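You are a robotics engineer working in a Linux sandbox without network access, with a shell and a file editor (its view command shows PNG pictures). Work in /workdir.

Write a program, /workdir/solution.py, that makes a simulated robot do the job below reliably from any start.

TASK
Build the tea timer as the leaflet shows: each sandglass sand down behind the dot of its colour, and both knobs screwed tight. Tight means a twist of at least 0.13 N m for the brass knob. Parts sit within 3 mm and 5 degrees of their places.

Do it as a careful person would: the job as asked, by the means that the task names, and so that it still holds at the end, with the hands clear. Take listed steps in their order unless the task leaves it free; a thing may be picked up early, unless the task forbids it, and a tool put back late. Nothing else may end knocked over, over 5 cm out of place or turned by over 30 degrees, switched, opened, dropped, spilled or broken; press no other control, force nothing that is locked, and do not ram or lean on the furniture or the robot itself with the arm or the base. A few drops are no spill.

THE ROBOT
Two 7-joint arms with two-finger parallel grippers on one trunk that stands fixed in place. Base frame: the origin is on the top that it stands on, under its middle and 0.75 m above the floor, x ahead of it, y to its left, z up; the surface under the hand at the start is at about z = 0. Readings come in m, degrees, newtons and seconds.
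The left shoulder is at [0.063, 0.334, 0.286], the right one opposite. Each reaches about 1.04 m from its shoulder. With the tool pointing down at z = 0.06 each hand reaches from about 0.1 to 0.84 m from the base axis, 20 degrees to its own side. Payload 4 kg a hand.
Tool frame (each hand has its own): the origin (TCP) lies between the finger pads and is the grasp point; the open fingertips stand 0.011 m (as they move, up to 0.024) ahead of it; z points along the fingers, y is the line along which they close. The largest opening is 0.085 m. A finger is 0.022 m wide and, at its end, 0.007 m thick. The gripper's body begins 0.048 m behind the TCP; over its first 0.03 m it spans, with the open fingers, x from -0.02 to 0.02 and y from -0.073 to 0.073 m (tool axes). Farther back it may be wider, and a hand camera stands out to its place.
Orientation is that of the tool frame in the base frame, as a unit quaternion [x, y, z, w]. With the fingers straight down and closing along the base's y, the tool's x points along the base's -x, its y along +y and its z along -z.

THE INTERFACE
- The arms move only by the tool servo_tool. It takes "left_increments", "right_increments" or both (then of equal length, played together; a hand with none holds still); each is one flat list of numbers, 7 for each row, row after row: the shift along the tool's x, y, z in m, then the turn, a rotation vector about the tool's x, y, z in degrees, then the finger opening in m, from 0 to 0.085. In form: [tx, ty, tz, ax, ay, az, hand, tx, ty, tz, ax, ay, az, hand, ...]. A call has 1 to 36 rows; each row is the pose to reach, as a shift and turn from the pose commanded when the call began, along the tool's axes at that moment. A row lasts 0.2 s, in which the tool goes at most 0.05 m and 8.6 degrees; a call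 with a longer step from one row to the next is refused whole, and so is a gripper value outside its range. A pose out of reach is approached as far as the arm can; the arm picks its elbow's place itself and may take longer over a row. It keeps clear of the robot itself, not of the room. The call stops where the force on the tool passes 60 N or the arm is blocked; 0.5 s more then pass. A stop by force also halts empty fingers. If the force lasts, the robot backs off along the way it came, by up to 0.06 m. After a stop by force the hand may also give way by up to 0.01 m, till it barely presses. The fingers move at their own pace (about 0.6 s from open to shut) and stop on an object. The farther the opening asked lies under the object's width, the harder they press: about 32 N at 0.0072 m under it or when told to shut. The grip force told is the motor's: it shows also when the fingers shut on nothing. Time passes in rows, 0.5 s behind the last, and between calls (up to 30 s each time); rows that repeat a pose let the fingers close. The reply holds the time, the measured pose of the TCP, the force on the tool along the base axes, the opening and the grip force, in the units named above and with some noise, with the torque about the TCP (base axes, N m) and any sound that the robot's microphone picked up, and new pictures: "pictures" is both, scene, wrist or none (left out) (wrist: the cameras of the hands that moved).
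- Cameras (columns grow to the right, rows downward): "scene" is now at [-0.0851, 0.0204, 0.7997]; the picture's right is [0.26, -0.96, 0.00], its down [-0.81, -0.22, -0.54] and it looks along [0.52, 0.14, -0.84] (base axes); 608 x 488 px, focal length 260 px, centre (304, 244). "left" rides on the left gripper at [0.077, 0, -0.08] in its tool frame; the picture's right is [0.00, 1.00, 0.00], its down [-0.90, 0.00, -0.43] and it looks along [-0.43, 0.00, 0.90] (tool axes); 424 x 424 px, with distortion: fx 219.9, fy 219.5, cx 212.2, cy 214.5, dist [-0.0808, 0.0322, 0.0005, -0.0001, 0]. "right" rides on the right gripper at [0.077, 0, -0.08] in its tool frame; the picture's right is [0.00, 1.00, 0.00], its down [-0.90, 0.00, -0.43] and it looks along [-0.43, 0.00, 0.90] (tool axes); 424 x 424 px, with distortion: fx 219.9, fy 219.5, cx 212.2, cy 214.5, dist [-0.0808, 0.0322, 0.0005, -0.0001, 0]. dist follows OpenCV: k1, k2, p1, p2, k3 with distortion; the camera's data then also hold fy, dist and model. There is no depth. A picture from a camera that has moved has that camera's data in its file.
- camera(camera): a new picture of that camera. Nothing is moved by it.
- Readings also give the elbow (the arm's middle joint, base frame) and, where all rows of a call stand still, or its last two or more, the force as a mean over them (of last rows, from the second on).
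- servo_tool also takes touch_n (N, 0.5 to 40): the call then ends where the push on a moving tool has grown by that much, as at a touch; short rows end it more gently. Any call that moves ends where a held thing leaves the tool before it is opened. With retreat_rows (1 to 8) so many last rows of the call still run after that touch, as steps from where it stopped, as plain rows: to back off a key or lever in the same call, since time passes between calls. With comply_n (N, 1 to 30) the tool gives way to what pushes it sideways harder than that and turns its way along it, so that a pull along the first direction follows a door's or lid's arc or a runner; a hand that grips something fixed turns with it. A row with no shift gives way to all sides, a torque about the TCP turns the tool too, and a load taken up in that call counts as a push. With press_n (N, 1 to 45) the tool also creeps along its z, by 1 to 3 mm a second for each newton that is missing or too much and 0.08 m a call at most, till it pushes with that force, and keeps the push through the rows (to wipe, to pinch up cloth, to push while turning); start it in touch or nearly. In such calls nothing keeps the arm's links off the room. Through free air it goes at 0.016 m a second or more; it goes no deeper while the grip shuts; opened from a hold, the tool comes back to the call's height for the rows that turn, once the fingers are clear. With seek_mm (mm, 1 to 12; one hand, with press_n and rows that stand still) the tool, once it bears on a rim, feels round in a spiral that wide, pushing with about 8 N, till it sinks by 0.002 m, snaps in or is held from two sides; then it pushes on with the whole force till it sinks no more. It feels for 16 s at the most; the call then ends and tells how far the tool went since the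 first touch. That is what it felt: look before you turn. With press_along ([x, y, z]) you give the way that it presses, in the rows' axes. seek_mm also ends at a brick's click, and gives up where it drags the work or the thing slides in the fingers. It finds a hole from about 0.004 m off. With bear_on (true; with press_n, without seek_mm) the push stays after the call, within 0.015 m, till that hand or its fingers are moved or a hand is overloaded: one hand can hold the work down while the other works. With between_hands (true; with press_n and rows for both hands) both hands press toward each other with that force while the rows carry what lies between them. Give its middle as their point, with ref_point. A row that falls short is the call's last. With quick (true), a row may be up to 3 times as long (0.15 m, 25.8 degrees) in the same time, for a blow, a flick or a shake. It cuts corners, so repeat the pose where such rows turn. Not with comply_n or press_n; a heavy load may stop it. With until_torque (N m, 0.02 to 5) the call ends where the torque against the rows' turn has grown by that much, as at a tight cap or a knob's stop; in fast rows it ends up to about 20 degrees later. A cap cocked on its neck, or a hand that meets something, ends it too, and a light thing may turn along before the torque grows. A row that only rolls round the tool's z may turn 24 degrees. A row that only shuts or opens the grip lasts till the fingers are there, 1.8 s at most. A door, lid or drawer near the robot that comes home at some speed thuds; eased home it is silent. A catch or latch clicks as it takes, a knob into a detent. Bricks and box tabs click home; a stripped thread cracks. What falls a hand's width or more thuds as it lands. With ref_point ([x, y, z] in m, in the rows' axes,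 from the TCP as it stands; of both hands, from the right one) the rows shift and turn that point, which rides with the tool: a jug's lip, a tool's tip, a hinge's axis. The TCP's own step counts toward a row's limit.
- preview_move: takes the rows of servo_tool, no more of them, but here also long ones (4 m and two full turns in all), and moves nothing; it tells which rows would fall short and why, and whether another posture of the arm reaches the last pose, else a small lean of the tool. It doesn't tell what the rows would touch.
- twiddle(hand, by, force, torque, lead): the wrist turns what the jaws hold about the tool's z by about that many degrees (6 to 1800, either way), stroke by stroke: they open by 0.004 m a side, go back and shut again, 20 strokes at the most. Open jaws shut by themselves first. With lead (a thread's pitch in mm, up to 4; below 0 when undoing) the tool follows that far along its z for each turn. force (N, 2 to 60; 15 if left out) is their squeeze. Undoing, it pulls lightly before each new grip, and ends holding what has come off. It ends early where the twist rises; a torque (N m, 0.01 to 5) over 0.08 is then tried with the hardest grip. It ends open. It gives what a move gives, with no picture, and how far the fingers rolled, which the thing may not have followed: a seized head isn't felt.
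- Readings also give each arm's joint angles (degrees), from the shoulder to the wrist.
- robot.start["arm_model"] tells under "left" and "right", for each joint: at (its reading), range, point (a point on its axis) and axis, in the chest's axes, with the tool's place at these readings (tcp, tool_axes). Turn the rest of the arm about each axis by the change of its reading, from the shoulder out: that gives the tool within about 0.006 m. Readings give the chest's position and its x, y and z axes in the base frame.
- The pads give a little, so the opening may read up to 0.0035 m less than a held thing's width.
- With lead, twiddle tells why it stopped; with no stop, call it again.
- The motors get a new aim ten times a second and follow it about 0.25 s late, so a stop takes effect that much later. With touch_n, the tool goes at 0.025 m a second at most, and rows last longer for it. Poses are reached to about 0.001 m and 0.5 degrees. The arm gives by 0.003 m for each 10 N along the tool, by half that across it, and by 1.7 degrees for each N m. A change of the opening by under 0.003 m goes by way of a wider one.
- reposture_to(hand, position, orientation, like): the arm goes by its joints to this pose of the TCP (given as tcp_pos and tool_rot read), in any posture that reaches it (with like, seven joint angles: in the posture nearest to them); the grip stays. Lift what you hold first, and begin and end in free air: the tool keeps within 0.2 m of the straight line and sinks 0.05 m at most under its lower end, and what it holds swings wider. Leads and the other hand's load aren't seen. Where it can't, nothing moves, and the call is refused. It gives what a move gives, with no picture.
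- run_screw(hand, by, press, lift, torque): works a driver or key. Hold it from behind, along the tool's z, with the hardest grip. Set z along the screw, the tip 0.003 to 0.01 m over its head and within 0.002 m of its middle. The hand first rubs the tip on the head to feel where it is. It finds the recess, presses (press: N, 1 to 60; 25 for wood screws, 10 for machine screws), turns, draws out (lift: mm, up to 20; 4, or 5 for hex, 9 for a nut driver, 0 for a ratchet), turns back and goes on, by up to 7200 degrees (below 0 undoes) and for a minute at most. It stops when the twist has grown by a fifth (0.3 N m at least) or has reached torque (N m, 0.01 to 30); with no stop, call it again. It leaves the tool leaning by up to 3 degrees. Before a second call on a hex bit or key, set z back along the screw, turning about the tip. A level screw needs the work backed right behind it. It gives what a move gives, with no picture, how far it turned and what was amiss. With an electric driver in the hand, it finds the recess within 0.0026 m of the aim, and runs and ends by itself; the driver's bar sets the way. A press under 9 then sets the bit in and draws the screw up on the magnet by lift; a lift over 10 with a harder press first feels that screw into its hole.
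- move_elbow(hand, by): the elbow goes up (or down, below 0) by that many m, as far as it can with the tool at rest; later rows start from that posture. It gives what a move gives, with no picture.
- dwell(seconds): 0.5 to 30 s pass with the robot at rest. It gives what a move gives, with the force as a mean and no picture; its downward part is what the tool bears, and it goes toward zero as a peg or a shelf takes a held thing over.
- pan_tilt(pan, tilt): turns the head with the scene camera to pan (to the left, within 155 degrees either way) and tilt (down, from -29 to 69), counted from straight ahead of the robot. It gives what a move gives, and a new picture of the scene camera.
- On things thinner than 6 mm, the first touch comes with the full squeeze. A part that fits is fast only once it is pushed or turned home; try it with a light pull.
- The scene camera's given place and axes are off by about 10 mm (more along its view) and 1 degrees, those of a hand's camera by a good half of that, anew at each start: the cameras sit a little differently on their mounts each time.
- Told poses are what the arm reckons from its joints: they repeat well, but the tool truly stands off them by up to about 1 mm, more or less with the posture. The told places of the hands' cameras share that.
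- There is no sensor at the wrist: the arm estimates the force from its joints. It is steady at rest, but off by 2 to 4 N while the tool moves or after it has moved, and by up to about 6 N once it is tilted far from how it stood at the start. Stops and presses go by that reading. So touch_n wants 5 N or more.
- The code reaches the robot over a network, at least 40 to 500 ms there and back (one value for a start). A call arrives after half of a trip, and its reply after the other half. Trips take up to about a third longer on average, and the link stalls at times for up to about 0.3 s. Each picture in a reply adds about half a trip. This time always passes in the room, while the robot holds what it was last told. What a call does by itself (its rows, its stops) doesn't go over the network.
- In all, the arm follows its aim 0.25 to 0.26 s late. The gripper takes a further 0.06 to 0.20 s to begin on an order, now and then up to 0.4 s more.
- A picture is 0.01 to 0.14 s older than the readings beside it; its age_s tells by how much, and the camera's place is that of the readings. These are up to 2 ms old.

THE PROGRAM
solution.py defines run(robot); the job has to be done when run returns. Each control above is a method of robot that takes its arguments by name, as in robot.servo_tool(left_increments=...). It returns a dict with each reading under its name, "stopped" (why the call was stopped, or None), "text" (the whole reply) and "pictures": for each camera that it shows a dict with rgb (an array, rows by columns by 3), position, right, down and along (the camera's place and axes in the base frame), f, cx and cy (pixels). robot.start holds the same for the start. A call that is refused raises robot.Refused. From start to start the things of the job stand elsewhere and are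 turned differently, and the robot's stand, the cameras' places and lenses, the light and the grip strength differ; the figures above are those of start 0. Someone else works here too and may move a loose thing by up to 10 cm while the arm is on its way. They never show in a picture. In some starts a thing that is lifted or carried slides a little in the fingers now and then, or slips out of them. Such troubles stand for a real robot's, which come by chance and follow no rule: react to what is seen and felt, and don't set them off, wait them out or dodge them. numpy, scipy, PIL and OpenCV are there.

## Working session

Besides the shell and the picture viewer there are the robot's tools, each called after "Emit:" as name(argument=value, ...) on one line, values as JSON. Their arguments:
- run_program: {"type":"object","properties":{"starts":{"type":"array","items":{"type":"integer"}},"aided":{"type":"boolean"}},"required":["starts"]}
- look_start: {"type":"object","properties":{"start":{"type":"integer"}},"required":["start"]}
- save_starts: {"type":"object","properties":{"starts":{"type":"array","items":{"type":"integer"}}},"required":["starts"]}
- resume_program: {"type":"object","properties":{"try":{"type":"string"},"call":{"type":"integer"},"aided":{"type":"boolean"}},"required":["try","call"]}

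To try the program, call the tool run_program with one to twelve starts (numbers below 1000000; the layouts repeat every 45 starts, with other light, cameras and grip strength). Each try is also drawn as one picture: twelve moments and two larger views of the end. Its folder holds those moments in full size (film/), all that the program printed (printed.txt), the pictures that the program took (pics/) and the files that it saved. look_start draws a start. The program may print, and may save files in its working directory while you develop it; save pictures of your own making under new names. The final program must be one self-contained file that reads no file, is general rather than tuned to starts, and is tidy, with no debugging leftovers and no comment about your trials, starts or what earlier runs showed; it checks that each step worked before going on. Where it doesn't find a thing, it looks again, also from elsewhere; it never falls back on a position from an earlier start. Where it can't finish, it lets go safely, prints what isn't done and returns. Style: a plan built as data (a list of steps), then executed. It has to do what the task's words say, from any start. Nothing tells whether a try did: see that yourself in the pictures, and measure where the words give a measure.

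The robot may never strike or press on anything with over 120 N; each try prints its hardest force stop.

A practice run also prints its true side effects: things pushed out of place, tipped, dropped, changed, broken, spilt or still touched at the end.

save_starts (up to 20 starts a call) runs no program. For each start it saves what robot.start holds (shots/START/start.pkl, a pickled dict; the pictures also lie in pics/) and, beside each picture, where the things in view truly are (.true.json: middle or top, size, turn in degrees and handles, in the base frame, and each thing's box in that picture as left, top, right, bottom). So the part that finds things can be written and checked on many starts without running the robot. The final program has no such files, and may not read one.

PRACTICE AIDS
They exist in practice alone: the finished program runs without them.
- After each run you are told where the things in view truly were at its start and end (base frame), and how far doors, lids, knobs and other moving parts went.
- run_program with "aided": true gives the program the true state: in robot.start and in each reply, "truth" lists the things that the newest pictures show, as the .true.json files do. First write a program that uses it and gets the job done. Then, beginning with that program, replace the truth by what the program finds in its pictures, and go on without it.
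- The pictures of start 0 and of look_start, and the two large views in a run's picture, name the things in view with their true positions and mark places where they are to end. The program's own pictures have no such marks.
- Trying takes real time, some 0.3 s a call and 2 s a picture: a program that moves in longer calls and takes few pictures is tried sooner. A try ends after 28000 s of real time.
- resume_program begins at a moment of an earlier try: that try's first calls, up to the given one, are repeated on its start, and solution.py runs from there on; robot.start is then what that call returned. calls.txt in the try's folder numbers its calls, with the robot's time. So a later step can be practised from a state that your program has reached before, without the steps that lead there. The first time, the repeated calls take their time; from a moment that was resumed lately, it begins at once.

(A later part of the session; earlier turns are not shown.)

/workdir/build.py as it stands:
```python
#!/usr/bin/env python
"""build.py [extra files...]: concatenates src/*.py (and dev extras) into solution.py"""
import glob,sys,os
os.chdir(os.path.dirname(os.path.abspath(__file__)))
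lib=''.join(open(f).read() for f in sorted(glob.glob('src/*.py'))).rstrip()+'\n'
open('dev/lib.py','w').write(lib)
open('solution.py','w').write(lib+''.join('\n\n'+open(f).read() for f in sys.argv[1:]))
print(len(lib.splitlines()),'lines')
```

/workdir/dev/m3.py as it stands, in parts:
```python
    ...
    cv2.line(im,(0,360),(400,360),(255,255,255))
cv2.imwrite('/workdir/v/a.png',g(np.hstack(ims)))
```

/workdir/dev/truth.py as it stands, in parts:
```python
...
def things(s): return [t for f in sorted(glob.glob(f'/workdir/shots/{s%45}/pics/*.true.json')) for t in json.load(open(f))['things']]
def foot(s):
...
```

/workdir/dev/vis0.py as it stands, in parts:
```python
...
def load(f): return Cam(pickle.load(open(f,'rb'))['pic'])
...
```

Emit:
run_program(starts=[0,1,4,9,17,19,22,25,26,37,39,44], aided=true)

```text
start 0: the program ran to its end; ended at 287 s after 116 calls; force stops 0; side effects: none; picture: runs/010_start0/film.png
truly, at the start (base frame, m): red sandglass middle [0.182, 0.305, 0.057], turned -93.0 degrees; green sandglass middle [0.218, 0.25, 0.056], turned 29.0 degrees; yellow sandglass middle [0.274, 0.371, 0.021], turned 12.0 degrees; turned pillar middle [0.3, -0.113, 0.05], turned -90.0 degrees; turned pillar middle [0.3, -0.198, 0.05], turned -90.0 degrees; walnut top plate middle [0.182, -0.157, 0.022], turned -90.0 degrees; brass knob middle [0.247, -0.113, 0.018], turned 180.0 degrees; brass knob middle [0.247, -0.198, 0.018], turned 180.0 degrees; kettle lid middle [0.456, -0.122, 0.207], turned to 80.0 degrees (shut 0.0, open 80.0); electric kettle middle [0.461, -0.09, 0.074], turned -99.0 degrees; bottle cap middle [0.65, 0.523, 0.174], turned -52.0 degrees; stoneware cup middle [0.419, 0.037, 0.035], turned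 111.0 degrees; tea timer leaflet middle [0.632, 0.205, 0.147], turned -90.0 degrees; kettle switch middle [0.451, -0.151, 0.016], turned to 0.0 degrees (shut 0.0, open 14.0); stoneware cup middle [0.518, 0.037, 0.035], turned -23.0 degrees; water bottle middle [0.65, 0.523, 0.089], turned -52.0 degrees
truly, at the end (base frame, m): red sandglass middle [0.182, 0.305, 0.057], turned -93.0 degrees; green sandglass middle [0.218, 0.25, 0.056], turned 29.0 degrees; yellow sandglass middle [0.274, 0.371, 0.021], turned 12.0 degrees; turned pillar middle [0.3, -0.113, 0.05], turned -90.0 degrees; turned pillar middle [0.3, -0.198, 0.05], turned -90.0 degrees; walnut top plate middle [0.182, -0.157, 0.022], turned -90.0 degrees; brass knob middle [0.247, -0.113, 0.018], turned 180.0 degrees; brass knob middle [0.247, -0.198, 0.018], turned 180.0 degrees; kettle lid middle [0.456, -0.122, 0.207], turned to 80.0 degrees (shut 0.0, open 80.0); kettle lid button middle [0.452, -0.145, 0.148], slid to -0.0 (shut 0.0, open 0.003); tea timer leaflet middle [0.632, 0.205, 0.147], turned -90.0 degrees; bottle cap middle [0.65, 0.523, 0.174], turned -52.0 degrees
truly, parts that move: kettle lid turns from 0 (shut) to 80 (open) degrees: 80 at the start, 80 to 80 on the way, 80 at the end; kettle switch turns from 0 (shut) to 14 (open) degrees: 0 at the start, 0 to 0 on the way, 0 at the end; kettle lid button slides from 0 (shut) to 3 (open) mm: -0 at the start, -0 to -0 on the way, -0 at the end; earbud case lid turns from 0 (shut) to 100 (open) degrees: -0 at the start, -0 to -0 on the way, -0 at the end
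posture off 3 None [ 28.   0.  13.  43.  -5. 104. -51.] [ 3.110e+01  1.000e-01  1.650e+01  4.340e+01 -5.200e+00  1.042e+02
 -5.100e+01]
posture off 9 None [ 25.   2.   2.  70.   2.  51. -38.] [ 33.5   2.3  11.1  69.7   1.1  51.4 -37.2]
posture off 7 None [ 33.   3.   0.  98. -14.  74. -16.] [ 26.6   3.3  -6.5  98.  -13.1  73.5 -16.9]
posture off 3 None [ 82.  23.   0. 112.  28.  46.  78.] [ 79.3  22.5  -3.3 112.4  29.5  46.2  76.8]
posture off 5 None [ 79.  -1.   0. 122.  21.  67.  62.] [ 74.1  -0.8  -4.5 122.2  20.7  66.4  61.9]
posture off 3 None [ 67.  26.   0. 123.  22.  51. 153.] [ 64.   25.9  -3.4 123.1  23.8  52.  151.7]
41 pictures 286.9 480

start 1: the program ran to its end; ended at 253 s after 118 calls; force stops 0; side effects: none; picture: runs/010_start1/film.png
truly, at the start (base frame, m): red sandglass middle [0.173, 0.349, 0.017], turned -108.0 degrees; green sandglass middle [0.284, 0.278, 0.056], turned 109.0 degrees; yellow sandglass middle [0.334, 0.317, 0.057], turned -79.0 degrees; turned pillar middle [0.358, -0.15, 0.05], turned -92.0 degrees; turned pillar middle [0.356, -0.235, 0.05], turned -92.0 degrees; walnut top plate middle [0.239, -0.191, 0.022], turned -92.0 degrees; brass knob middle [0.375, -0.082, 0.01], turned 81.0 degrees; brass knob middle [0.296, -0.215, 0.018], turned 74.0 degrees; kettle lid middle [0.506, -0.122, 0.207], turned to 80.0 degrees (shut 0.0, open 80.0); kettle lid button middle [0.502, -0.145, 0.148], slid to -0.0 (shut 0.0, open 0.003); electric kettle middle [0.511, -0.09, 0.074], turned -99.0 degrees; stoneware cup middle [0.469, 0.037, 0.035], turned 111.0 degrees; bottle cap middle [0.7, 0.523, 0.174], turned -52.0 degrees; stoneware cup middle [0.568, 0.037, 0.035], turned -23.0 degrees; kettle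 switch middle [0.501, -0.151, 0.016], turned to 0.0 degrees (shut 0.0, open 14.0); stoneware cup middle [0.469, 0.125, 0.035], turned 44.0 degrees
truly, at the end (base frame, m): red sandglass middle [0.173, 0.349, 0.017], turned -108.0 degrees; green sandglass middle [0.284, 0.278, 0.056], turned 109.0 degrees; yellow sandglass middle [0.334, 0.317, 0.057], turned -79.0 degrees; turned pillar middle [0.358, -0.15, 0.05], turned -92.0 degrees; turned pillar middle [0.356, -0.235, 0.05], turned -92.0 degrees; walnut top plate middle [0.239, -0.191, 0.022], turned -92.0 degrees; brass knob middle [0.375, -0.082, 0.01], turned 81.0 degrees; brass knob middle [0.296, -0.215, 0.018], turned 74.0 degrees; kettle lid middle [0.506, -0.122, 0.207], turned to 80.0 degrees (shut 0.0, open 80.0); kettle lid button middle [0.502, -0.145, 0.148], slid to -0.0 (shut 0.0, open 0.003); tea timer leaflet middle [0.682, 0.205, 0.147], turned -90.0 degrees
truly, parts that move: kettle lid turns from 0 (shut) to 80 (open) degrees: 80 at the start, 80 to 80 on the way, 80 at the end; kettle lid button slides from 0 (shut) to 3 (open) mm: -0 at the start, -0 to -0 on the way, -0 at the end; kettle switch turns from 0 (shut) to 14 (open) degrees: 0 at the start, 0 to 0 on the way, 0 at the end; earbud case lid turns from 0 (shut) to 100 (open) degrees: -0 at the start, -0 to -0 on the way, -0 at the end; top desk drawer slides from 0 (shut) to 360 (open) mm: 0 at the start, 0 to 0 on the way, 0 at the end
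posture off 7 None [ 33.   3.   0.  98. -14.  74. -16.] [ 26.5   3.5  -7.   97.8 -12.9  73.7 -17.3]
posture off 4 None [ 29.   7.   1. 103.  -5.  70. -87.] [ 33.    7.4   4.4 103.1  -5.8  69.9 -86.8]
posture off 6 None [51.  1. 29. 99. 22. 96.  0.] [44.9  0.9 22.7 99.2 22.2 95.8  0.1]
posture off 4 None [  45.    5.   -5.  105.   11.   60. -132.] [  48.8    4.5   -1.7  105.    10.5   60.2 -131.5]
41 pictures 252.7 464

start 4: the program ran to its end; ended at 228 s after 105 calls; force stops 0; side effects: none; picture: runs/010_start4/film.png
truly, at the start (base frame, m): red sandglass middle [0.268, 0.369, 0.057], turned -89.0 degrees; green sandglass middle [0.312, 0.226, 0.048], turned -179.0 degrees; yellow sandglass middle [0.373, 0.365, 0.057], turned -89.0 degrees; turned pillar middle [0.336, -0.09, 0.05], turned -95.0 degrees; turned pillar middle [0.329, -0.174, 0.05], turned -95.0 degrees; walnut top plate middle [0.215, -0.125, 0.022], turned -95.0 degrees; brass knob middle [0.283, -0.029, 0.014], turned -4.0 degrees; brass knob middle [0.281, -0.132, 0.018], turned 138.0 degrees; kettle lid middle [0.506, -0.072, 0.207], turned to 80.0 degrees (shut 0.0, open 80.0); kettle lid button middle [0.502, -0.095, 0.148], slid to -0.0 (shut 0.0, open 0.003); electric kettle middle [0.511, -0.04, 0.074], turned -99.0 degrees; stoneware cup middle [0.468, 0.087, 0.035], turned 111.0 degrees; slate timer foot middle [0.295, 0.1, 0.065], turned -90.0 degrees; earbud case lid middle [0.432, 0.546, 0.02], turned to -0.0 degrees (shut 0.0, open 100.0); kettle switch middle [0.501, -0.101, 0.016], turned to 0.0 degrees (shut 0.0, open 14.0); stoneware cup middle [0.469, 0.175, 0.035], turned 44.0 degrees
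truly, at the end (base frame, m): red sandglass middle [0.268, 0.369, 0.057], turned -89.0 degrees; green sandglass middle [0.312, 0.226, 0.048], turned -179.0 degrees; yellow sandglass middle [0.373, 0.365, 0.057], turned -89.0 degrees; turned pillar middle [0.336, -0.09, 0.05], turned -95.0 degrees; turned pillar middle [0.329, -0.174, 0.05], turned -95.0 degrees; walnut top plate middle [0.215, -0.125, 0.022], turned -95.0 degrees; brass knob middle [0.283, -0.029, 0.014], turned -4.0 degrees; brass knob middle [0.281, -0.132, 0.018], turned 138.0 degrees; kettle lid middle [0.506, -0.072, 0.207], turned to 80.0 degrees (shut 0.0, open 80.0); kettle lid button middle [0.502, -0.095, 0.148], slid to -0.0 (shut 0.0, open 0.003); tea timer leaflet middle [0.682, 0.255, 0.147], turned -90.0 degrees; stoneware cup middle [0.469, 0.175, 0.035], turned 44.0 degrees
truly, parts that move: kettle lid turns from 0 (shut) to 80 (open) degrees: 80 at the start, 80 to 80 on the way, 80 at the end; kettle lid button slides from 0 (shut) to 3 (open) mm: -0 at the start, -0 to -0 on the way, -0 at the end; earbud case lid turns from 0 (shut) to 100 (open) degrees: -0 at the start, -0 to -0 on the way, -0 at the end; kettle switch turns from 0 (shut) to 14 (open) degrees: 0 at the start, 0 to 0 on the way, 0 at the end; top desk drawer slides from 0 (shut) to 360 (open) mm: 0 at the start, 0 to 0 on the way, 0 at the end
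posture off 7 None [ 33.   3.   0.  98. -14.  74. -16.] [ 26.5   3.6  -6.8  97.7 -13.1  73.8 -16.9]
posture off 4 None [ -40.   15.    0.  128.  -38.   46. -122.] [ -37.4   15.1    4.   128.1  -39.1   46.8 -120.7]
posture off 5 None [ 18.  -2.   0. 119. -16.  62.   3.] [ 23.   -2.2   5.4 119.4 -15.7  61.7   2.8]
posture off 3 None [ 83.  -8.   0. 129.  23.  59.  85.] [ 80.1  -8.2  -2.5 128.7  22.9  58.7  85.8]
posture off 3 None [ 23.  10.   1. 103. -21.  71. -74.] [ 25.7  10.    4.6 103.3 -21.7  71.3 -73.2]
posture off 4 None [ 67.   9.  -1.  94.  14.  87. -89.] [ 64.1   8.9  -4.9  94.   14.7  86.8 -89.5]
posture off 6 None [ 31.  -2. -31. 106.  -8.  43. -46.] [ 36.8  -2.3 -25.6 106.2  -8.2  42.8 -45.9]
41 pictures 227.9 421

start 9: the program ran to its end; ended at 257 s after 108 calls; force stops 0; side effects: none; picture: runs/010_start9/film.png
truly, at the start (base frame, m): red sandglass middle [0.32, 0.274, 0.021], turned -42.0 degrees; green sandglass middle [0.327, 0.167, 0.056], turned -109.0 degrees; yellow sandglass middle [0.352, 0.212, 0.056], turned -15.0 degrees; turned pillar middle [0.341, -0.257, 0.05], turned -110.0 degrees; turned pillar middle [0.311, -0.337, 0.05], turned -110.0 degrees; walnut top plate middle [0.215, -0.258, 0.022], turned -110.0 degrees; brass knob middle [0.295, -0.214, 0.018], turned -6.0 degrees; brass knob middle [0.279, -0.275, 0.018], turned 161.0 degrees; kettle lid middle [0.506, -0.222, 0.207], turned to 80.0 degrees (shut 0.0, open 80.0); kettle lid button middle [0.502, -0.245, 0.148], slid to -0.0 (shut 0.0, open 0.003); electric kettle middle [0.511, -0.19, 0.074], turned -99.0 degrees; kettle switch middle [0.501, -0.251, 0.016], turned to 0.0 degrees (shut 0.0, open 14.0); stoneware cup middle [0.468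, -0.063, 0.035], turned 111.0 degrees; stoneware cup middle [0.568, -0.063, 0.035], turned -23.0 degrees; pillar board middle [0.264, -0.276, 0.012], turned -110.0 degrees; stoneware cup middle [0.469, 0.025, 0.035], turned 44.0 degrees
truly, at the end (base frame, m): red sandglass middle [0.32, 0.274, 0.021], turned -42.0 degrees; green sandglass middle [0.327, 0.167, 0.056], turned -109.0 degrees; yellow sandglass middle [0.352, 0.212, 0.056], turned -15.0 degrees; turned pillar middle [0.341, -0.257, 0.05], turned -110.0 degrees; turned pillar middle [0.311, -0.337, 0.05], turned -110.0 degrees; walnut top plate middle [0.215, -0.258, 0.022], turned -110.0 degrees; brass knob middle [0.295, -0.214, 0.018], turned -6.0 degrees; brass knob middle [0.279, -0.275, 0.018], turned 161.0 degrees; kettle lid middle [0.506, -0.222, 0.207], turned to 80.0 degrees (shut 0.0, open 80.0); kettle lid button middle [0.502, -0.245, 0.148], slid to -0.0 (shut 0.0, open 0.003); bottle cap middle [0.7, 0.423, 0.174], turned -52.0 degrees; electric kettle middle [0.511, -0.19, 0.074], turned -99.0 degrees
truly, parts that move: kettle lid turns from 0 (shut) to 80 (open) degrees: 80 at the start, 80 to 80 on the way, 80 at the end; kettle lid button slides from 0 (shut) to 3 (open) mm: -0 at the start, -0 to -0 on the way, -0 at the end; kettle switch turns from 0 (shut) to 14 (open) degrees: 0 at the start, 0 to 0 on the way, 0 at the end; top desk drawer slides from 0 (shut) to 360 (open) mm: 0 at the start, 0 to 0 on the way, 0 at the end; earbud case lid turns from 0 (shut) to 100 (open) degrees: -0 at the start, -0 to -0 on the way, -0 at the end
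posture off 6 None [ 33.   3.   0.  98. -14.  74. -16.] [ 27.3   3.3  -5.9  98.  -13.1  73.6 -16.8]
posture off 3 None [42. 21.  0. 99. 10. 85. 86.] [39.7 21.6 -3.1 98.4 10.8 84.8 85.5]
posture off 5 None [ 17.   2.  -0.  90.  14. 103.  44.] [ 11.9   1.7  -5.5  90.2  13.8 102.6  44.1]
posture off 3 None [ 71.  20.  -2. 130.  34.  60. 136.] [ 68.6  20.2  -5.2 130.3  35.   60.8 135.5]
posture off 4 None [ 73.  30.   0. 134.  40.  49. 127.] [ 70.2  30.7  -4.  133.6  41.5  50.3 124.4]
41 pictures 257.2 451

start 17: the program ran to its end; ended at 246 s after 111 calls; force stops 0; side effects: none; picture: runs/010_start17/film.png
truly, at the start (base frame, m): red sandglass middle [0.199, 0.179, 0.056], turned -42.0 degrees; green sandglass middle [0.26, 0.014, 0.027], turned 153.0 degrees; yellow sandglass middle [0.284, 0.17, 0.057], turned -86.0 degrees; turned pillar middle [0.289, -0.278, 0.05], turned -77.0 degrees; turned pillar middle [0.308, -0.361, 0.05], turned -77.0 degrees; walnut top plate middle [0.184, -0.348, 0.022], turned -77.0 degrees; brass knob middle [0.238, -0.29, 0.018], turned -167.0 degrees; brass knob middle [0.26, -0.411, 0.018], turned -87.0 degrees; kettle lid middle [0.456, -0.272, 0.207], turned to 80.0 degrees (shut 0.0, open 80.0); kettle lid button middle [0.452, -0.295, 0.148], slid to -0.0 (shut 0.0, open 0.003); tea timer leaflet middle [0.632, 0.055, 0.147], turned -90.0 degrees; electric kettle middle [0.461, -0.24, 0.074], turned -99.0 degrees; kettle switch middle [0.451, -0.301, 0.016], turned to 0.0 degrees (shut 0.0, open 14.0); stoneware cup middle [0.527, -0.021, 0.035], turned -90.0 degrees; stoneware cup middle [0.419, -0.025, 0.035], turned 44.0 degrees; stoneware cup middle [0.518, -0.113, 0.035], turned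 -23.0 degrees
truly, at the end (base frame, m): red sandglass middle [0.199, 0.179, 0.056], turned -42.0 degrees; green sandglass middle [0.26, 0.014, 0.027], turned 153.0 degrees; yellow sandglass middle [0.284, 0.17, 0.057], turned -86.0 degrees; turned pillar middle [0.289, -0.278, 0.05], turned -77.0 degrees; turned pillar middle [0.308, -0.361, 0.05], turned -77.0 degrees; walnut top plate middle [0.184, -0.348, 0.022], turned -77.0 degrees; brass knob middle [0.238, -0.29, 0.018], turned -167.0 degrees; brass knob middle [0.26, -0.411, 0.018], turned -87.0 degrees; kettle lid middle [0.456, -0.272, 0.207], turned to 80.0 degrees (shut 0.0, open 80.0); kettle lid button middle [0.452, -0.295, 0.148], slid to -0.0 (shut 0.0, open 0.003); bottle cap middle [0.65, 0.373, 0.174], turned -52.0 degrees; electric kettle middle [0.461, -0.24, 0.074], turned -99.0 degrees; earbud case lid middle [0.382, 0.346, 0.02], turned to -0.0 degrees (shut 0.0, open 100.0); kettle switch middle [0.451, -0.301, 0.016], turned to 0.0 degrees (shut 0.0, open 14.0)
truly, parts that move: kettle lid turns from 0 (shut) to 80 (open) degrees: 80 at the start, 80 to 80 on the way, 80 at the end; kettle lid button slides from 0 (shut) to 3 (open) mm: -0 at the start, -0 to -0 on the way, -0 at the end; kettle switch turns from 0 (shut) to 14 (open) degrees: 0 at the start, 0 to 0 on the way, 0 at the end; earbud case lid turns from 0 (shut) to 100 (open) degrees: -0 at the start, -0 to -0 on the way, -0 at the end
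posture off 5 None [-11. -30. -60. 127. -13.  55. 138.] [ -8.5 -27.9 -60.2 127.3 -10.1  54.6 133.4]
posture off 4 None [ 52.   9.   0. 128.   3.  38. 155.] [ 48.6   9.   -4.  128.    3.8  38.8 154.7]
posture off 4 None [65. 34. 25. 96.  8. 87. 88.] [62.6 33.9 21.7 95.8  8.9 87.4 86.5]
posture off 6 None [-36.   3.   1. 121. -28.  80. -42.] [-30.8   3.2   6.4 120.8 -28.   80.4 -41.9]
posture off 3 None [ 73.  20.  -1. 130.  23.  67. -40.] [ 70.1  19.9  -4.  130.2  23.1  67.6 -40.7]
posture off 3 None [-25.  29.   0. 114.  -5.  63. -73.] [-22.9  29.2   3.1 114.   -6.6  63.  -71.6]
posture off 3 None [ -90.   45.    0.  125.  -36.   60. -110.] [ -87.8   44.6    3.3  125.4  -37.7   60.9 -107.9]
41 pictures 245.4 460

start 19: the program ran to its end; ended at 256 s after 116 calls; force stops 0; side effects: none; picture: runs/010_start19/film.png
truly, at the start (base frame, m): red sandglass middle [0.292, 0.322, 0.012], turned -84.0 degrees; green sandglass middle [0.351, 0.22, 0.02], turned -98.0 degrees; yellow sandglass middle [0.334, 0.259, 0.057], turned -95.0 degrees; turned pillar middle [0.36, -0.191, 0.05], turned -89.0 degrees; turned pillar middle [0.362, -0.276, 0.05], turned -89.0 degrees; walnut top plate middle [0.243, -0.239, 0.022], turned -89.0 degrees; brass knob middle [0.21, -0.062, 0.01], turned 55.0 degrees; brass knob middle [0.309, -0.277, 0.018], turned -179.0 degrees; kettle lid middle [0.506, -0.172, 0.207], turned to 80.0 degrees (shut 0.0, open 80.0); kettle lid button middle [0.502, -0.195, 0.148], slid to -0.0 (shut 0.0, open 0.003); electric kettle middle [0.511, -0.14, 0.074], turned -99.0 degrees; stoneware cup middle [0.468, -0.013, 0.035], turned 111.0 degrees; kettle switch middle [0.501, -0.201, 0.016], turned to 0.0 degrees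 (shut 0.0, open 14.0); stoneware cup middle [0.568, -0.013, 0.035], turned -23.0 degrees; stoneware cup middle [0.469, 0.075, 0.035], turned 44.0 degrees; slate timer foot middle [0.295, 0.0, 0.065], turned -90.0 degrees
truly, at the end (base frame, m): red sandglass middle [0.292, 0.322, 0.012], turned -84.0 degrees; green sandglass middle [0.351, 0.22, 0.02], turned -98.0 degrees; yellow sandglass middle [0.334, 0.259, 0.057], turned -95.0 degrees; turned pillar middle [0.36, -0.191, 0.05], turned -89.0 degrees; turned pillar middle [0.362, -0.276, 0.05], turned -89.0 degrees; walnut top plate middle [0.243, -0.239, 0.022], turned -89.0 degrees; brass knob middle [0.21, -0.062, 0.01], turned 55.0 degrees; brass knob middle [0.309, -0.277, 0.018], turned -179.0 degrees; kettle lid middle [0.506, -0.172, 0.207], turned to 80.0 degrees (shut 0.0, open 80.0); kettle lid button middle [0.502, -0.195, 0.148], slid to -0.0 (shut 0.0, open 0.003); bottle cap middle [0.7, 0.473, 0.174], turned -52.0 degrees; electric kettle middle [0.511, -0.14, 0.074], turned -99.0 degrees
truly, parts that move: kettle lid turns from 0 (shut) to 80 (open) degrees: 80 at the start, 80 to 80 on the way, 80 at the end; kettle lid button slides from 0 (shut) to 3 (open) mm: -0 at the start, -0 to -0 on the way, -0 at the end; kettle switch turns from 0 (shut) to 14 (open) degrees: 0 at the start, 0 to 0 on the way, 0 at the end; earbud case lid turns from 0 (shut) to 100 (open) degrees: -0 at the start, -0 to -0 on the way, -0 at the end; top desk drawer slides from 0 (shut) to 360 (open) mm: 0 at the start, 0 to 0 on the way, 0 at the end
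posture off 7 None [ 33.   3.   0.  98. -14.  74. -16.] [ 26.5   3.4  -6.9  97.8 -12.9  73.6 -17.2]
posture off 6 None [ 52.   3.   0. 114.  11.  72. 137.] [ 57.3   3.    5.8 114.3  10.9  72.2 137.3]
posture off 3 None [ 52.   3.   0. 114.  11.  72. 137.] [ 54.7   3.2   3.2 114.1  11.   72.4 137.4]
posture off 8 None [ -7.   3.   2. 116. -27.  70.   2.] [  1.    3.    9.9 116.3 -27.9  70.4   2.5]
41 pictures 256.1 473

start 22: the program ran to its end; ended at 256 s after 107 calls; force stops 0; side effects: none; picture: runs/010_start22/film.png
truly, at the start (base frame, m): red sandglass middle [0.168, 0.326, 0.012], turned -134.0 degrees; green sandglass middle [0.166, 0.202, 0.02], turned 65.0 degrees; yellow sandglass middle [0.298, 0.24, 0.057], turned -91.0 degrees; turned pillar middle [0.307, -0.18, 0.05], turned -90.0 degrees; turned pillar middle [0.307, -0.265, 0.05], turned -90.0 degrees; walnut top plate middle [0.189, -0.226, 0.022], turned -90.0 degrees; brass knob middle [0.235, -0.152, 0.018], turned -88.0 degrees; brass knob middle [0.252, -0.317, 0.01], turned -14.0 degrees; kettle lid middle [0.456, -0.172, 0.207], turned to 80.0 degrees (shut 0.0, open 80.0); kettle lid button middle [0.452, -0.195, 0.148], slid to -0.0 (shut 0.0, open 0.003); electric kettle middle [0.461, -0.14, 0.074], turned -99.0 degrees; tea timer leaflet middle [0.635, 0.158, 0.147], turned -90.0 degrees; kettle switch middle [0.451, -0.201, 0.016], turned to 0.0 degrees (shut 0.0, open 14.0); stoneware cup middle [0.418, -0.013, 0.035], turned 111.0 degrees; stoneware cup middle [0.518, -0.013, 0.035], turned -23.0 degrees; earbud case lid middle [0.382, 0.446, 0.02], turned to -0.0 degrees (shut 0.0, open 100.0)
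truly, at the end (base frame, m): red sandglass middle [0.168, 0.326, 0.012], turned -134.0 degrees; green sandglass middle [0.166, 0.202, 0.02], turned 65.0 degrees; yellow sandglass middle [0.298, 0.24, 0.057], turned -91.0 degrees; turned pillar middle [0.307, -0.18, 0.05], turned -90.0 degrees; turned pillar middle [0.307, -0.265, 0.05], turned -90.0 degrees; walnut top plate middle [0.189, -0.226, 0.022], turned -90.0 degrees; brass knob middle [0.235, -0.152, 0.018], turned -88.0 degrees; brass knob middle [0.252, -0.317, 0.01], turned -14.0 degrees; kettle lid middle [0.456, -0.172, 0.207], turned to 80.0 degrees (shut 0.0, open 80.0); kettle lid button middle [0.452, -0.195, 0.148], slid to -0.0 (shut 0.0, open 0.003); bottle cap middle [0.65, 0.473, 0.174], turned -52.0 degrees; tea timer leaflet middle [0.635, 0.158, 0.147], turned -90.0 degrees; electric kettle middle [0.461, -0.14, 0.074], turned -99.0 degrees
truly, parts that move: kettle lid turns from 0 (shut) to 80 (open) degrees: 80 at the start, 80 to 80 on the way, 80 at the end; kettle lid button slides from 0 (shut) to 3 (open) mm: -0 at the start, -0 to -0 on the way, -0 at the end; kettle switch turns from 0 (shut) to 14 (open) degrees: 0 at the start, 0 to 0 on the way, 0 at the end; earbud case lid turns from 0 (shut) to 100 (open) degrees: -0 at the start, -0 to -0 on the way, -0 at the end
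posture off 7 None [ 33.   3.   0.  98. -14.  74. -16.] [ 26.6   3.6  -6.8  97.7 -12.9  73.8 -17. ]
travel left survey 1 the left arm has no free way
posture off 3 None [ 38.  38.   0. 110.  -2.  69. 109.] [ 35.4  38.4  -3.2 109.8  -0.2  69.6 106.8]
posture off 3 None [ 81.  17.   0. 121.  30.  42.  77.] [ 78.1  17.5  -3.3 120.9  31.3  43.   75.5]
39 pictures 255.7 448

start 25: the program ran to its end; ended at 264 s after 114 calls; force stops 0; side effects: none; picture: runs/010_start25/film.png
truly, at the start (base frame, m): red sandglass middle [0.271, 0.202, 0.019], turned 58.0 degrees; green sandglass middle [0.314, 0.05, 0.056], turned 31.0 degrees; yellow sandglass middle [0.303, 0.125, 0.02], turned 122.0 degrees; turned pillar middle [0.382, -0.302, 0.05], turned -91.0 degrees; turned pillar middle [0.38, -0.387, 0.05], turned -91.0 degrees; walnut top plate middle [0.263, -0.345, 0.022], turned -91.0 degrees; brass knob middle [0.308, -0.247, 0.01], turned 14.0 degrees; brass knob middle [0.327, -0.386, 0.018], turned 179.0 degrees; kettle lid middle [0.506, -0.272, 0.207], turned to 80.0 degrees (shut 0.0, open 80.0); kettle lid button middle [0.502, -0.295, 0.148], slid to -0.0 (shut 0.0, open 0.003); tea timer leaflet middle [0.682, 0.055, 0.147], turned -90.0 degrees; stoneware cup middle [0.577, -0.021, 0.035], turned -90.0 degrees; stoneware cup middle [0.469, -0.025, 0.035], turned 44.0 degrees; stoneware cup middle [0.568, -0.113, 0.035], turned -23.0 degrees; electric kettle middle [0.511, -0.24, 0.074], turned -99.0 degrees; stoneware cup middle [0.468, -0.113, 0.035], turned 111.0 degrees
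truly, at the end (base frame, m): red sandglass middle [0.271, 0.202, 0.019], turned 58.0 degrees; green sandglass middle [0.314, 0.05, 0.056], turned 31.0 degrees; yellow sandglass middle [0.303, 0.125, 0.02], turned 122.0 degrees; turned pillar middle [0.382, -0.302, 0.05], turned -91.0 degrees; turned pillar middle [0.38, -0.387, 0.05], turned -91.0 degrees; walnut top plate middle [0.263, -0.345, 0.022], turned -91.0 degrees; brass knob middle [0.308, -0.247, 0.01], turned 14.0 degrees; brass knob middle [0.327, -0.386, 0.018], turned 179.0 degrees; kettle lid middle [0.506, -0.272, 0.207], turned to 80.0 degrees (shut 0.0, open 80.0); kettle lid button middle [0.502, -0.295, 0.148], slid to -0.0 (shut 0.0, open 0.003); bottle cap middle [0.7, 0.373, 0.174], turned -52.0 degrees; electric kettle middle [0.511, -0.24, 0.074], turned -99.0 degrees; earbud case lid middle [0.432, 0.346, 0.02], turned to -0.0 degrees (shut 0.0, open 100.0)
truly, parts that move: kettle lid turns from 0 (shut) to 80 (open) degrees: 80 at the start, 80 to 80 on the way, 80 at the end; kettle lid button slides from 0 (shut) to 3 (open) mm: -0 at the start, -0 to -0 on the way, -0 at the end; kettle switch turns from 0 (shut) to 14 (open) degrees: 0 at the start, 0 to 0 on the way, 0 at the end; earbud case lid turns from 0 (shut) to 100 (open) degrees: -0 at the start, -0 to -0 on the way, -0 at the end; top desk drawer slides from 0 (shut) to 360 (open) mm: 0 at the start, 0 to 0 on the way, 0 at the end
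posture off 4 None [ 37.  18.   0. 104.  12.  82.  90.] [ 33.7  17.9  -4.  104.2  13.3  81.9  89.4]
posture off 5 None [ -27.    5.    2.  127.  -35.   50. -139.] [ -22.3    5.     7.3  127.3  -35.6   50.6 -138.2]
41 pictures 263.5 511

start 26: the program ran to its end; ended at 241 s after 111 calls; force stops 0; side effects: none; picture: runs/010_start26/film.png
truly, at the start (base frame, m): red sandglass middle [0.227, 0.272, 0.057], turned -89.0 degrees; green sandglass middle [0.263, 0.115, 0.026], turned -55.0 degrees; yellow sandglass middle [0.332, 0.269, 0.057], turned -89.0 degrees; turned pillar middle [0.37, -0.185, 0.05], turned -86.0 degrees; turned pillar middle [0.376, -0.27, 0.05], turned -86.0 degrees; walnut top plate middle [0.256, -0.24, 0.022], turned -86.0 degrees; brass knob middle [0.306, -0.157, 0.018], turned -140.0 degrees; brass knob middle [0.334, -0.332, 0.013], turned 1.0 degrees; kettle lid middle [0.506, -0.172, 0.207], turned to 80.0 degrees (shut 0.0, open 80.0); kettle lid button middle [0.502, -0.195, 0.148], slid to -0.0 (shut 0.0, open 0.003); earbud case lid middle [0.432, 0.446, 0.02], turned to -0.0 degrees (shut 0.0, open 100.0); tea timer leaflet middle [0.682, 0.155, 0.147], turned -90.0 degrees; earbud case middle [0.432, 0.446, 0.007], turned -66.0 degrees; electric kettle middle [0.511, -0.14, 0.074], turned -99.0 degrees; lipstick middle [0.475, 0.453, 0.006], turned -74.0 degrees; mobile phone middle [0.313, 0.379, 0.005], turned -84.0 degrees
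truly, at the end (base frame, m): red sandglass middle [0.227, 0.272, 0.057], turned -89.0 degrees; green sandglass middle [0.263, 0.115, 0.026], turned -55.0 degrees; yellow sandglass middle [0.332, 0.269, 0.057], turned -89.0 degrees; turned pillar middle [0.37, -0.185, 0.05], turned -86.0 degrees; turned pillar middle [0.376, -0.27, 0.05], turned -86.0 degrees; walnut top plate middle [0.256, -0.24, 0.022], turned -86.0 degrees; brass knob middle [0.306, -0.157, 0.018], turned -140.0 degrees; brass knob middle [0.334, -0.332, 0.013], turned 1.0 degrees; kettle lid middle [0.506, -0.172, 0.207], turned to 80.0 degrees (shut 0.0, open 80.0); kettle lid button middle [0.502, -0.195, 0.148], slid to -0.0 (shut 0.0, open 0.003); bottle cap middle [0.7, 0.473, 0.174], turned -52.0 degrees; electric kettle middle [0.511, -0.14, 0.074], turned -99.0 degrees
truly, parts that move: kettle lid turns from 0 (shut) to 80 (open) degrees: 80 at the start, 80 to 80 on the way, 80 at the end; kettle lid button slides from 0 (shut) to 3 (open) mm: -0 at the start, -0 to -0 on the way, -0 at the end; earbud case lid turns from 0 (shut) to 100 (open) degrees: -0 at the start, -0 to -0 on the way, -0 at the end; kettle switch turns from 0 (shut) to 14 (open) degrees: 0 at the start, 0 to 0 on the way, 0 at the end; top desk drawer slides from 0 (shut) to 360 (open) mm: 0 at the start, 0 to 0 on the way, 0 at the end
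posture off 7 None [ 33.   3.   0.  98. -14.  74. -16.] [ 26.5   3.4  -6.7  97.9 -13.2  73.6 -16.9]
posture off 4 None [62. 23. -0. 94. 14. 86. 96.] [59.3 23.4 -3.9 93.6 15.4 85.8 94.4]
posture off 3 None [ 82.  20.   0. 123.  43.  39. 135.] [ 79.5  20.2  -3.1 122.9  44.7  39.7 133.5]
posture off 3 None [ 84.  29.   0. 134.  38.  53.  73.] [ 82.   29.4  -3.  133.7  39.3  53.8  71.2]
41 pictures 240.6 448

start 37: the program ran to its end; ended at 255 s after 115 calls; force stops 0; side effects: none; picture: runs/010_start37/film.png
truly, at the start (base frame, m): red sandglass middle [0.151, 0.161, 0.02], turned -31.0 degrees; green sandglass middle [0.227, 0.143, 0.057], turned -99.0 degrees; yellow sandglass middle [0.266, 0.136, 0.02], turned 152.0 degrees; turned pillar middle [0.296, -0.257, 0.05], turned -89.0 degrees; turned pillar middle [0.297, -0.342, 0.05], turned -89.0 degrees; walnut top plate middle [0.178, -0.304, 0.022], turned -89.0 degrees; brass knob middle [0.276, -0.179, 0.01], turned -80.0 degrees; brass knob middle [0.233, -0.305, 0.018], turned -73.0 degrees; kettle lid middle [0.456, -0.222, 0.207], turned to 80.0 degrees (shut 0.0, open 80.0); kettle lid button middle [0.452, -0.245, 0.148], slid to -0.0 (shut 0.0, open 0.003); tea timer leaflet middle [0.632, 0.105, 0.147], turned -90.0 degrees; electric kettle middle [0.461, -0.19, 0.074], turned -99.0 degrees; stoneware cup middle [0.419, 0.025, 0.035], turned 44.0 degrees; kettle switch middle [0.451, -0.251, 0.016], turned to 0.0 degrees (shut 0.0, open 14.0); stoneware cup middle [0.527, 0.029, 0.035], turned -90.0 degrees; stoneware cup middle [0.418, -0.063, 0.035], turned 111.0 degrees
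truly, at the end (base frame, m): red sandglass middle [0.151, 0.161, 0.02], turned -31.0 degrees; green sandglass middle [0.227, 0.143, 0.057], turned -99.0 degrees; yellow sandglass middle [0.266, 0.136, 0.02], turned 152.0 degrees; turned pillar middle [0.296, -0.257, 0.05], turned -89.0 degrees; turned pillar middle [0.297, -0.342, 0.05], turned -89.0 degrees; walnut top plate middle [0.178, -0.304, 0.022], turned -89.0 degrees; brass knob middle [0.276, -0.179, 0.01], turned -80.0 degrees; brass knob middle [0.233, -0.305, 0.018], turned -73.0 degrees; kettle lid middle [0.456, -0.222, 0.207], turned to 80.0 degrees (shut 0.0, open 80.0); kettle lid button middle [0.452, -0.245, 0.148], slid to -0.0 (shut 0.0, open 0.003); bottle cap middle [0.65, 0.423, 0.174], turned -52.0 degrees; electric kettle middle [0.461, -0.19, 0.074], turned -99.0 degrees
truly, parts that move: kettle lid turns from 0 (shut) to 80 (open) degrees: 80 at the start, 80 to 80 on the way, 80 at the end; kettle lid button slides from 0 (shut) to 3 (open) mm: -0 at the start, -0 to -0 on the way, -0 at the end; kettle switch turns from 0 (shut) to 14 (open) degrees: 0 at the start, 0 to 0 on the way, 0 at the end; earbud case lid turns from 0 (shut) to 100 (open) degrees: -0 at the start, -0 to -0 on the way, -0 at the end
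posture off 7 None [ 33.   3.   0.  98. -14.  74. -16.] [ 26.7   3.6  -6.6  97.7 -13.   73.9 -17.1]
posture off 4 None [ 82.  23.   0. 112.  28.  46.  78.] [ 79.   22.6  -3.8 112.4  30.2  46.4  76.2]
posture off 9 None [ 41.   3.  -1. 108.  26.  93.  44.] [ 32.7   3.7  -9.3 107.8  25.8  93.5  43.7]
posture off 3 None [ -60.   42.    0.  116.  -33.   69. -117.] [ -57.7   41.6    3.5  116.4  -34.5   70.5 -115.4]
posture off 3 None [ 33.  -1.   1. 120.  -5.  63. -60.] [ 36.2  -1.    4.1 120.2  -5.2  63.1 -60. ]
41 pictures 254.8 501

start 39: the program ran to its end; ended at 249 s after 116 calls; force stops 0; side effects: none; picture: runs/010_start39/film.png
truly, at the start (base frame, m): red sandglass middle [0.211, 0.161, 0.056], turned -37.0 degrees; green sandglass middle [0.171, 0.045, 0.017], turned -28.0 degrees; yellow sandglass middle [0.305, 0.172, 0.057], turned -92.0 degrees; turned pillar middle [0.368, -0.308, 0.05], turned -107.0 degrees; turned pillar middle [0.344, -0.389, 0.05], turned -107.0 degrees; walnut top plate middle [0.242, -0.317, 0.022], turned -107.0 degrees; brass knob middle [0.307, -0.289, 0.018], turned 97.0 degrees; brass knob middle [0.31, -0.342, 0.018], turned -122.0 degrees; kettle lid middle [0.506, -0.272, 0.207], turned to 80.0 degrees (shut 0.0, open 80.0); kettle lid button middle [0.502, -0.295, 0.148], slid to -0.0 (shut 0.0, open 0.003); tea timer leaflet middle [0.682, 0.055, 0.147], turned -90.0 degrees; electric kettle middle [0.511, -0.24, 0.074], turned -99.0 degrees; kettle switch middle [0.501, -0.301, 0.016], turned to 0.0 degrees (shut 0.0, open 14.0); stoneware cup middle [0.577, -0.021, 0.035], turned -90.0 degrees; stoneware cup middle [0.469, -0.025, 0.035], turned 44.0 degrees; pillar board middle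 [0.293, -0.332, 0.012], turned -107.0 degrees
truly, at the end (base frame, m): red sandglass middle [0.211, 0.161, 0.056], turned -37.0 degrees; green sandglass middle [0.171, 0.045, 0.017], turned -28.0 degrees; yellow sandglass middle [0.305, 0.172, 0.057], turned -92.0 degrees; turned pillar middle [0.368, -0.308, 0.05], turned -107.0 degrees; turned pillar middle [0.344, -0.389, 0.05], turned -107.0 degrees; walnut top plate middle [0.242, -0.317, 0.022], turned -107.0 degrees; brass knob middle [0.307, -0.289, 0.018], turned 97.0 degrees; brass knob middle [0.31, -0.342, 0.018], turned -122.0 degrees; kettle lid middle [0.506, -0.272, 0.207], turned to 80.0 degrees (shut 0.0, open 80.0); kettle lid button middle [0.502, -0.295, 0.148], slid to -0.0 (shut 0.0, open 0.003); bottle cap middle [0.7, 0.373, 0.174], turned -52.0 degrees; electric kettle middle [0.511, -0.24, 0.074], turned -99.0 degrees; earbud case lid middle [0.432, 0.346, 0.02], turned to -0.0 degrees (shut 0.0, open 100.0)
truly, parts that move: kettle lid turns from 0 (shut) to 80 (open) degrees: 80 at the start, 80 to 80 on the way, 80 at the end; kettle lid button slides from 0 (shut) to 3 (open) mm: -0 at the start, -0 to -0 on the way, -0 at the end; kettle switch turns from 0 (shut) to 14 (open) degrees: 0 at the start, 0 to 0 on the way, 0 at the end; earbud case lid turns from 0 (shut) to 100 (open) degrees: -0 at the start, -0 to -0 on the way, -0 at the end; top desk drawer slides from 0 (shut) to 360 (open) mm: 0 at the start, 0 to 0 on the way, 0 at the end
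posture off 7 None [ 33.   3.   0.  98. -14.  74. -16.] [ 27.1   3.5  -6.5  97.8 -12.8  73.7 -17.2]
posture off 5 None [-11. -30. -60. 127. -13.  55. 138.] [ -8.7 -27.8 -60.3 127.2 -10.2  54.6 133.7]
posture off 5 None [ 90.  12.   0. 134.  31.  51. 108.] [ 86.1  11.7  -4.8 133.6  32.2  51.4 106.7]
posture off 3 None [ 37.  36.   0.  98. -19.  80.  88.] [ 38.8  36.3   3.3  98.2 -20.6  80.2  89.6]
posture off 3 None [-35.  16.   0. 106. -13.  81. -92.] [-32.1  16.2   3.5 106.5 -13.9  80.9 -90.9]
posture off 5 None [-19.   9.   0. 133. -32.  39. -76.] [-14.5   8.6   4.6 132.7 -33.   39.4 -75.1]
posture off 4 None [ 46.  14.  -1. 101.  33.  90. 106.] [ 42.7  14.4  -4.8 100.6  33.8  90.5 104.7]
posture off 4 None [ 20.  14.   0. 133.  23.  37. 154.] [ 16.8  14.3  -4.  133.5  25.1  37.2 151.8]
41 pictures 248.7 478

start 44: the program ran to its end; ended at 240 s after 110 calls; force stops 0; side effects: none; picture: runs/010_start44/film.png
truly, at the start (base frame, m): red sandglass middle [0.181, 0.155, 0.057], turned -85.0 degrees; green sandglass middle [0.216, 0.111, 0.056], turned 109.0 degrees; yellow sandglass middle [0.241, 0.104, 0.025], turned -2.0 degrees; turned pillar middle [0.324, -0.274, 0.05], turned -82.0 degrees; turned pillar middle [0.335, -0.359, 0.05], turned -82.0 degrees; walnut top plate middle [0.213, -0.336, 0.022], turned -82.0 degrees; brass knob middle [0.259, -0.285, 0.018], turned -85.0 degrees; brass knob middle [0.288, -0.387, 0.018], turned -16.0 degrees; kettle lid middle [0.456, -0.272, 0.207], turned to 80.0 degrees (shut 0.0, open 80.0); kettle lid button middle [0.452, -0.295, 0.148], slid to -0.0 (shut 0.0, open 0.003); stoneware cup middle [0.419, -0.025, 0.035], turned 44.0 degrees; stoneware cup middle [0.418,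 -0.113, 0.035], turned 111.0 degrees; stoneware cup middle [0.527, -0.021, 0.035], turned -90.0 degrees; tea timer leaflet middle [0.632, 0.055, 0.147], turned -90.0 degrees; stoneware cup middle [0.518, -0.113, 0.035], turned -23.0 degrees; slate timer foot middle [0.245, -0.1, 0.065], turned -90.0 degrees
truly, at the end (base frame, m): red sandglass middle [0.181, 0.155, 0.057], turned -85.0 degrees; green sandglass middle [0.216, 0.111, 0.056], turned 109.0 degrees; yellow sandglass middle [0.241, 0.104, 0.025], turned -2.0 degrees; turned pillar middle [0.324, -0.274, 0.05], turned -82.0 degrees; turned pillar middle [0.335, -0.359, 0.05], turned -82.0 degrees; walnut top plate middle [0.213, -0.336, 0.022], turned -82.0 degrees; brass knob middle [0.259, -0.285, 0.018], turned -85.0 degrees; brass knob middle [0.288, -0.387, 0.018], turned -16.0 degrees; kettle lid middle [0.456, -0.272, 0.207], turned to 80.0 degrees (shut 0.0, open 80.0); kettle lid button middle [0.452, -0.295, 0.148], slid to -0.0 (shut 0.0, open 0.003); bottle cap middle [0.65, 0.373, 0.174], turned -52.0 degrees; electric kettle middle [0.461, -0.24, 0.074], turned -99.0 degrees; earbud case lid middle [0.382, 0.346, 0.02], turned to -0.0 degrees (shut 0.0, open 100.0); kettle switch middle [0.451, -0.301, 0.016], turned to 0.0 degrees (shut 0.0, open 14.0)
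truly, parts that move: kettle lid turns from 0 (shut) to 80 (open) degrees: 80 at the start, 80 to 80 on the way, 80 at the end; kettle lid button slides from 0 (shut) to 3 (open) mm: -0 at the start, -0 to -0 on the way, -0 at the end; kettle switch turns from 0 (shut) to 14 (open) degrees: 0 at the start, 0 to 0 on the way, 0 at the end; earbud case lid turns from 0 (shut) to 100 (open) degrees: -0 at the start, -0 to -0 on the way, -0 at the end; top desk drawer slides from 0 (shut) to 360 (open) mm: 0 at the start, 0 to 0 on the way, 0 at the end
posture off 7 None [ 33.   3.   0.  98. -14.  74. -16.] [ 26.9   3.3  -6.6  97.9 -12.8  73.5 -17.4]
posture off 4 None [  48.   12.   60.  119.  -32.   76. -105.] [  44.3   10.7   56.   119.   -31.1   74.7 -105.4]
posture off 3 None [ 52.   9.   0. 128.   3.  38. 155.] [ 49.3   8.9  -3.4 128.1   3.8  38.6 154.5]
posture off 9 None [ 28.   2.   0. 116.  10.  73. 131.] [ 36.8   1.2   9.1 116.1   9.7  73.2 131.6]
posture off 4 None [ -71.   19.    1.  116.  -23.   92. -122.] [ -67.9   19.1    4.4  116.3  -22.9   92.9 -120.8]
posture off 4 None [ 29.   8.  -0. 126.   6.  60. -76.] [ 25.6   7.7  -3.9 125.5   5.9  60.4 -76.2]
41 pictures 240.2 463
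```

```bash
cd /workdir
cat > dev/recs.py <<'E'
import pickle,cv2,numpy as np,glob
def rec(s,run='*'): return pickle.load(open(sorted(glob.glob(f'/workdir/runs/{run}_start{s}/rec.pkl'))[0],'rb'))
def gam(im,g=0.65): return (255*(np.clip(im,0,255)/255.)**g).astype(np.uint8)
def montage(ims,cols,out='/workdir/v/a.png'):
    H=max(i.shape[0] for i in ims);W=max(i.shape[1] for i in ims)
    ims=[cv2.copyMakeBorder(np.ascontiguousarray(i),0,H-i.shape[0],0,W-i.shape[1],0) for i in ims]
    while len(ims)%cols: ims.append(ims[0]*0)
    cv2.imwrite(out,np.vstack([np.hstack(ims[i:i+cols]) for i in range(0,len(ims),cols)])[...,::-1])
def lab(im,t):
    im=np.ascontiguousarray(im); cv2.putText(im,str(t),(3,14),0,0.5,(255,255,255),1); return im
E
cd dev && python - <<'E'
from recs import *
ims=[]
for s in(1,17,25):
    R=rec(s)
    for h,n in(('left','first0'),('left','foot1'),('left','survey1'),('right','survey0')):
        r=[r for r in R if r['hand']==h and r['name']==n][0]; ims.append(lab(gam(r['pic']['rgb'][::-1,::-1]),f'{s} {h} {n}'))
montage(ims,4)
E
```

```text
(no output)
```

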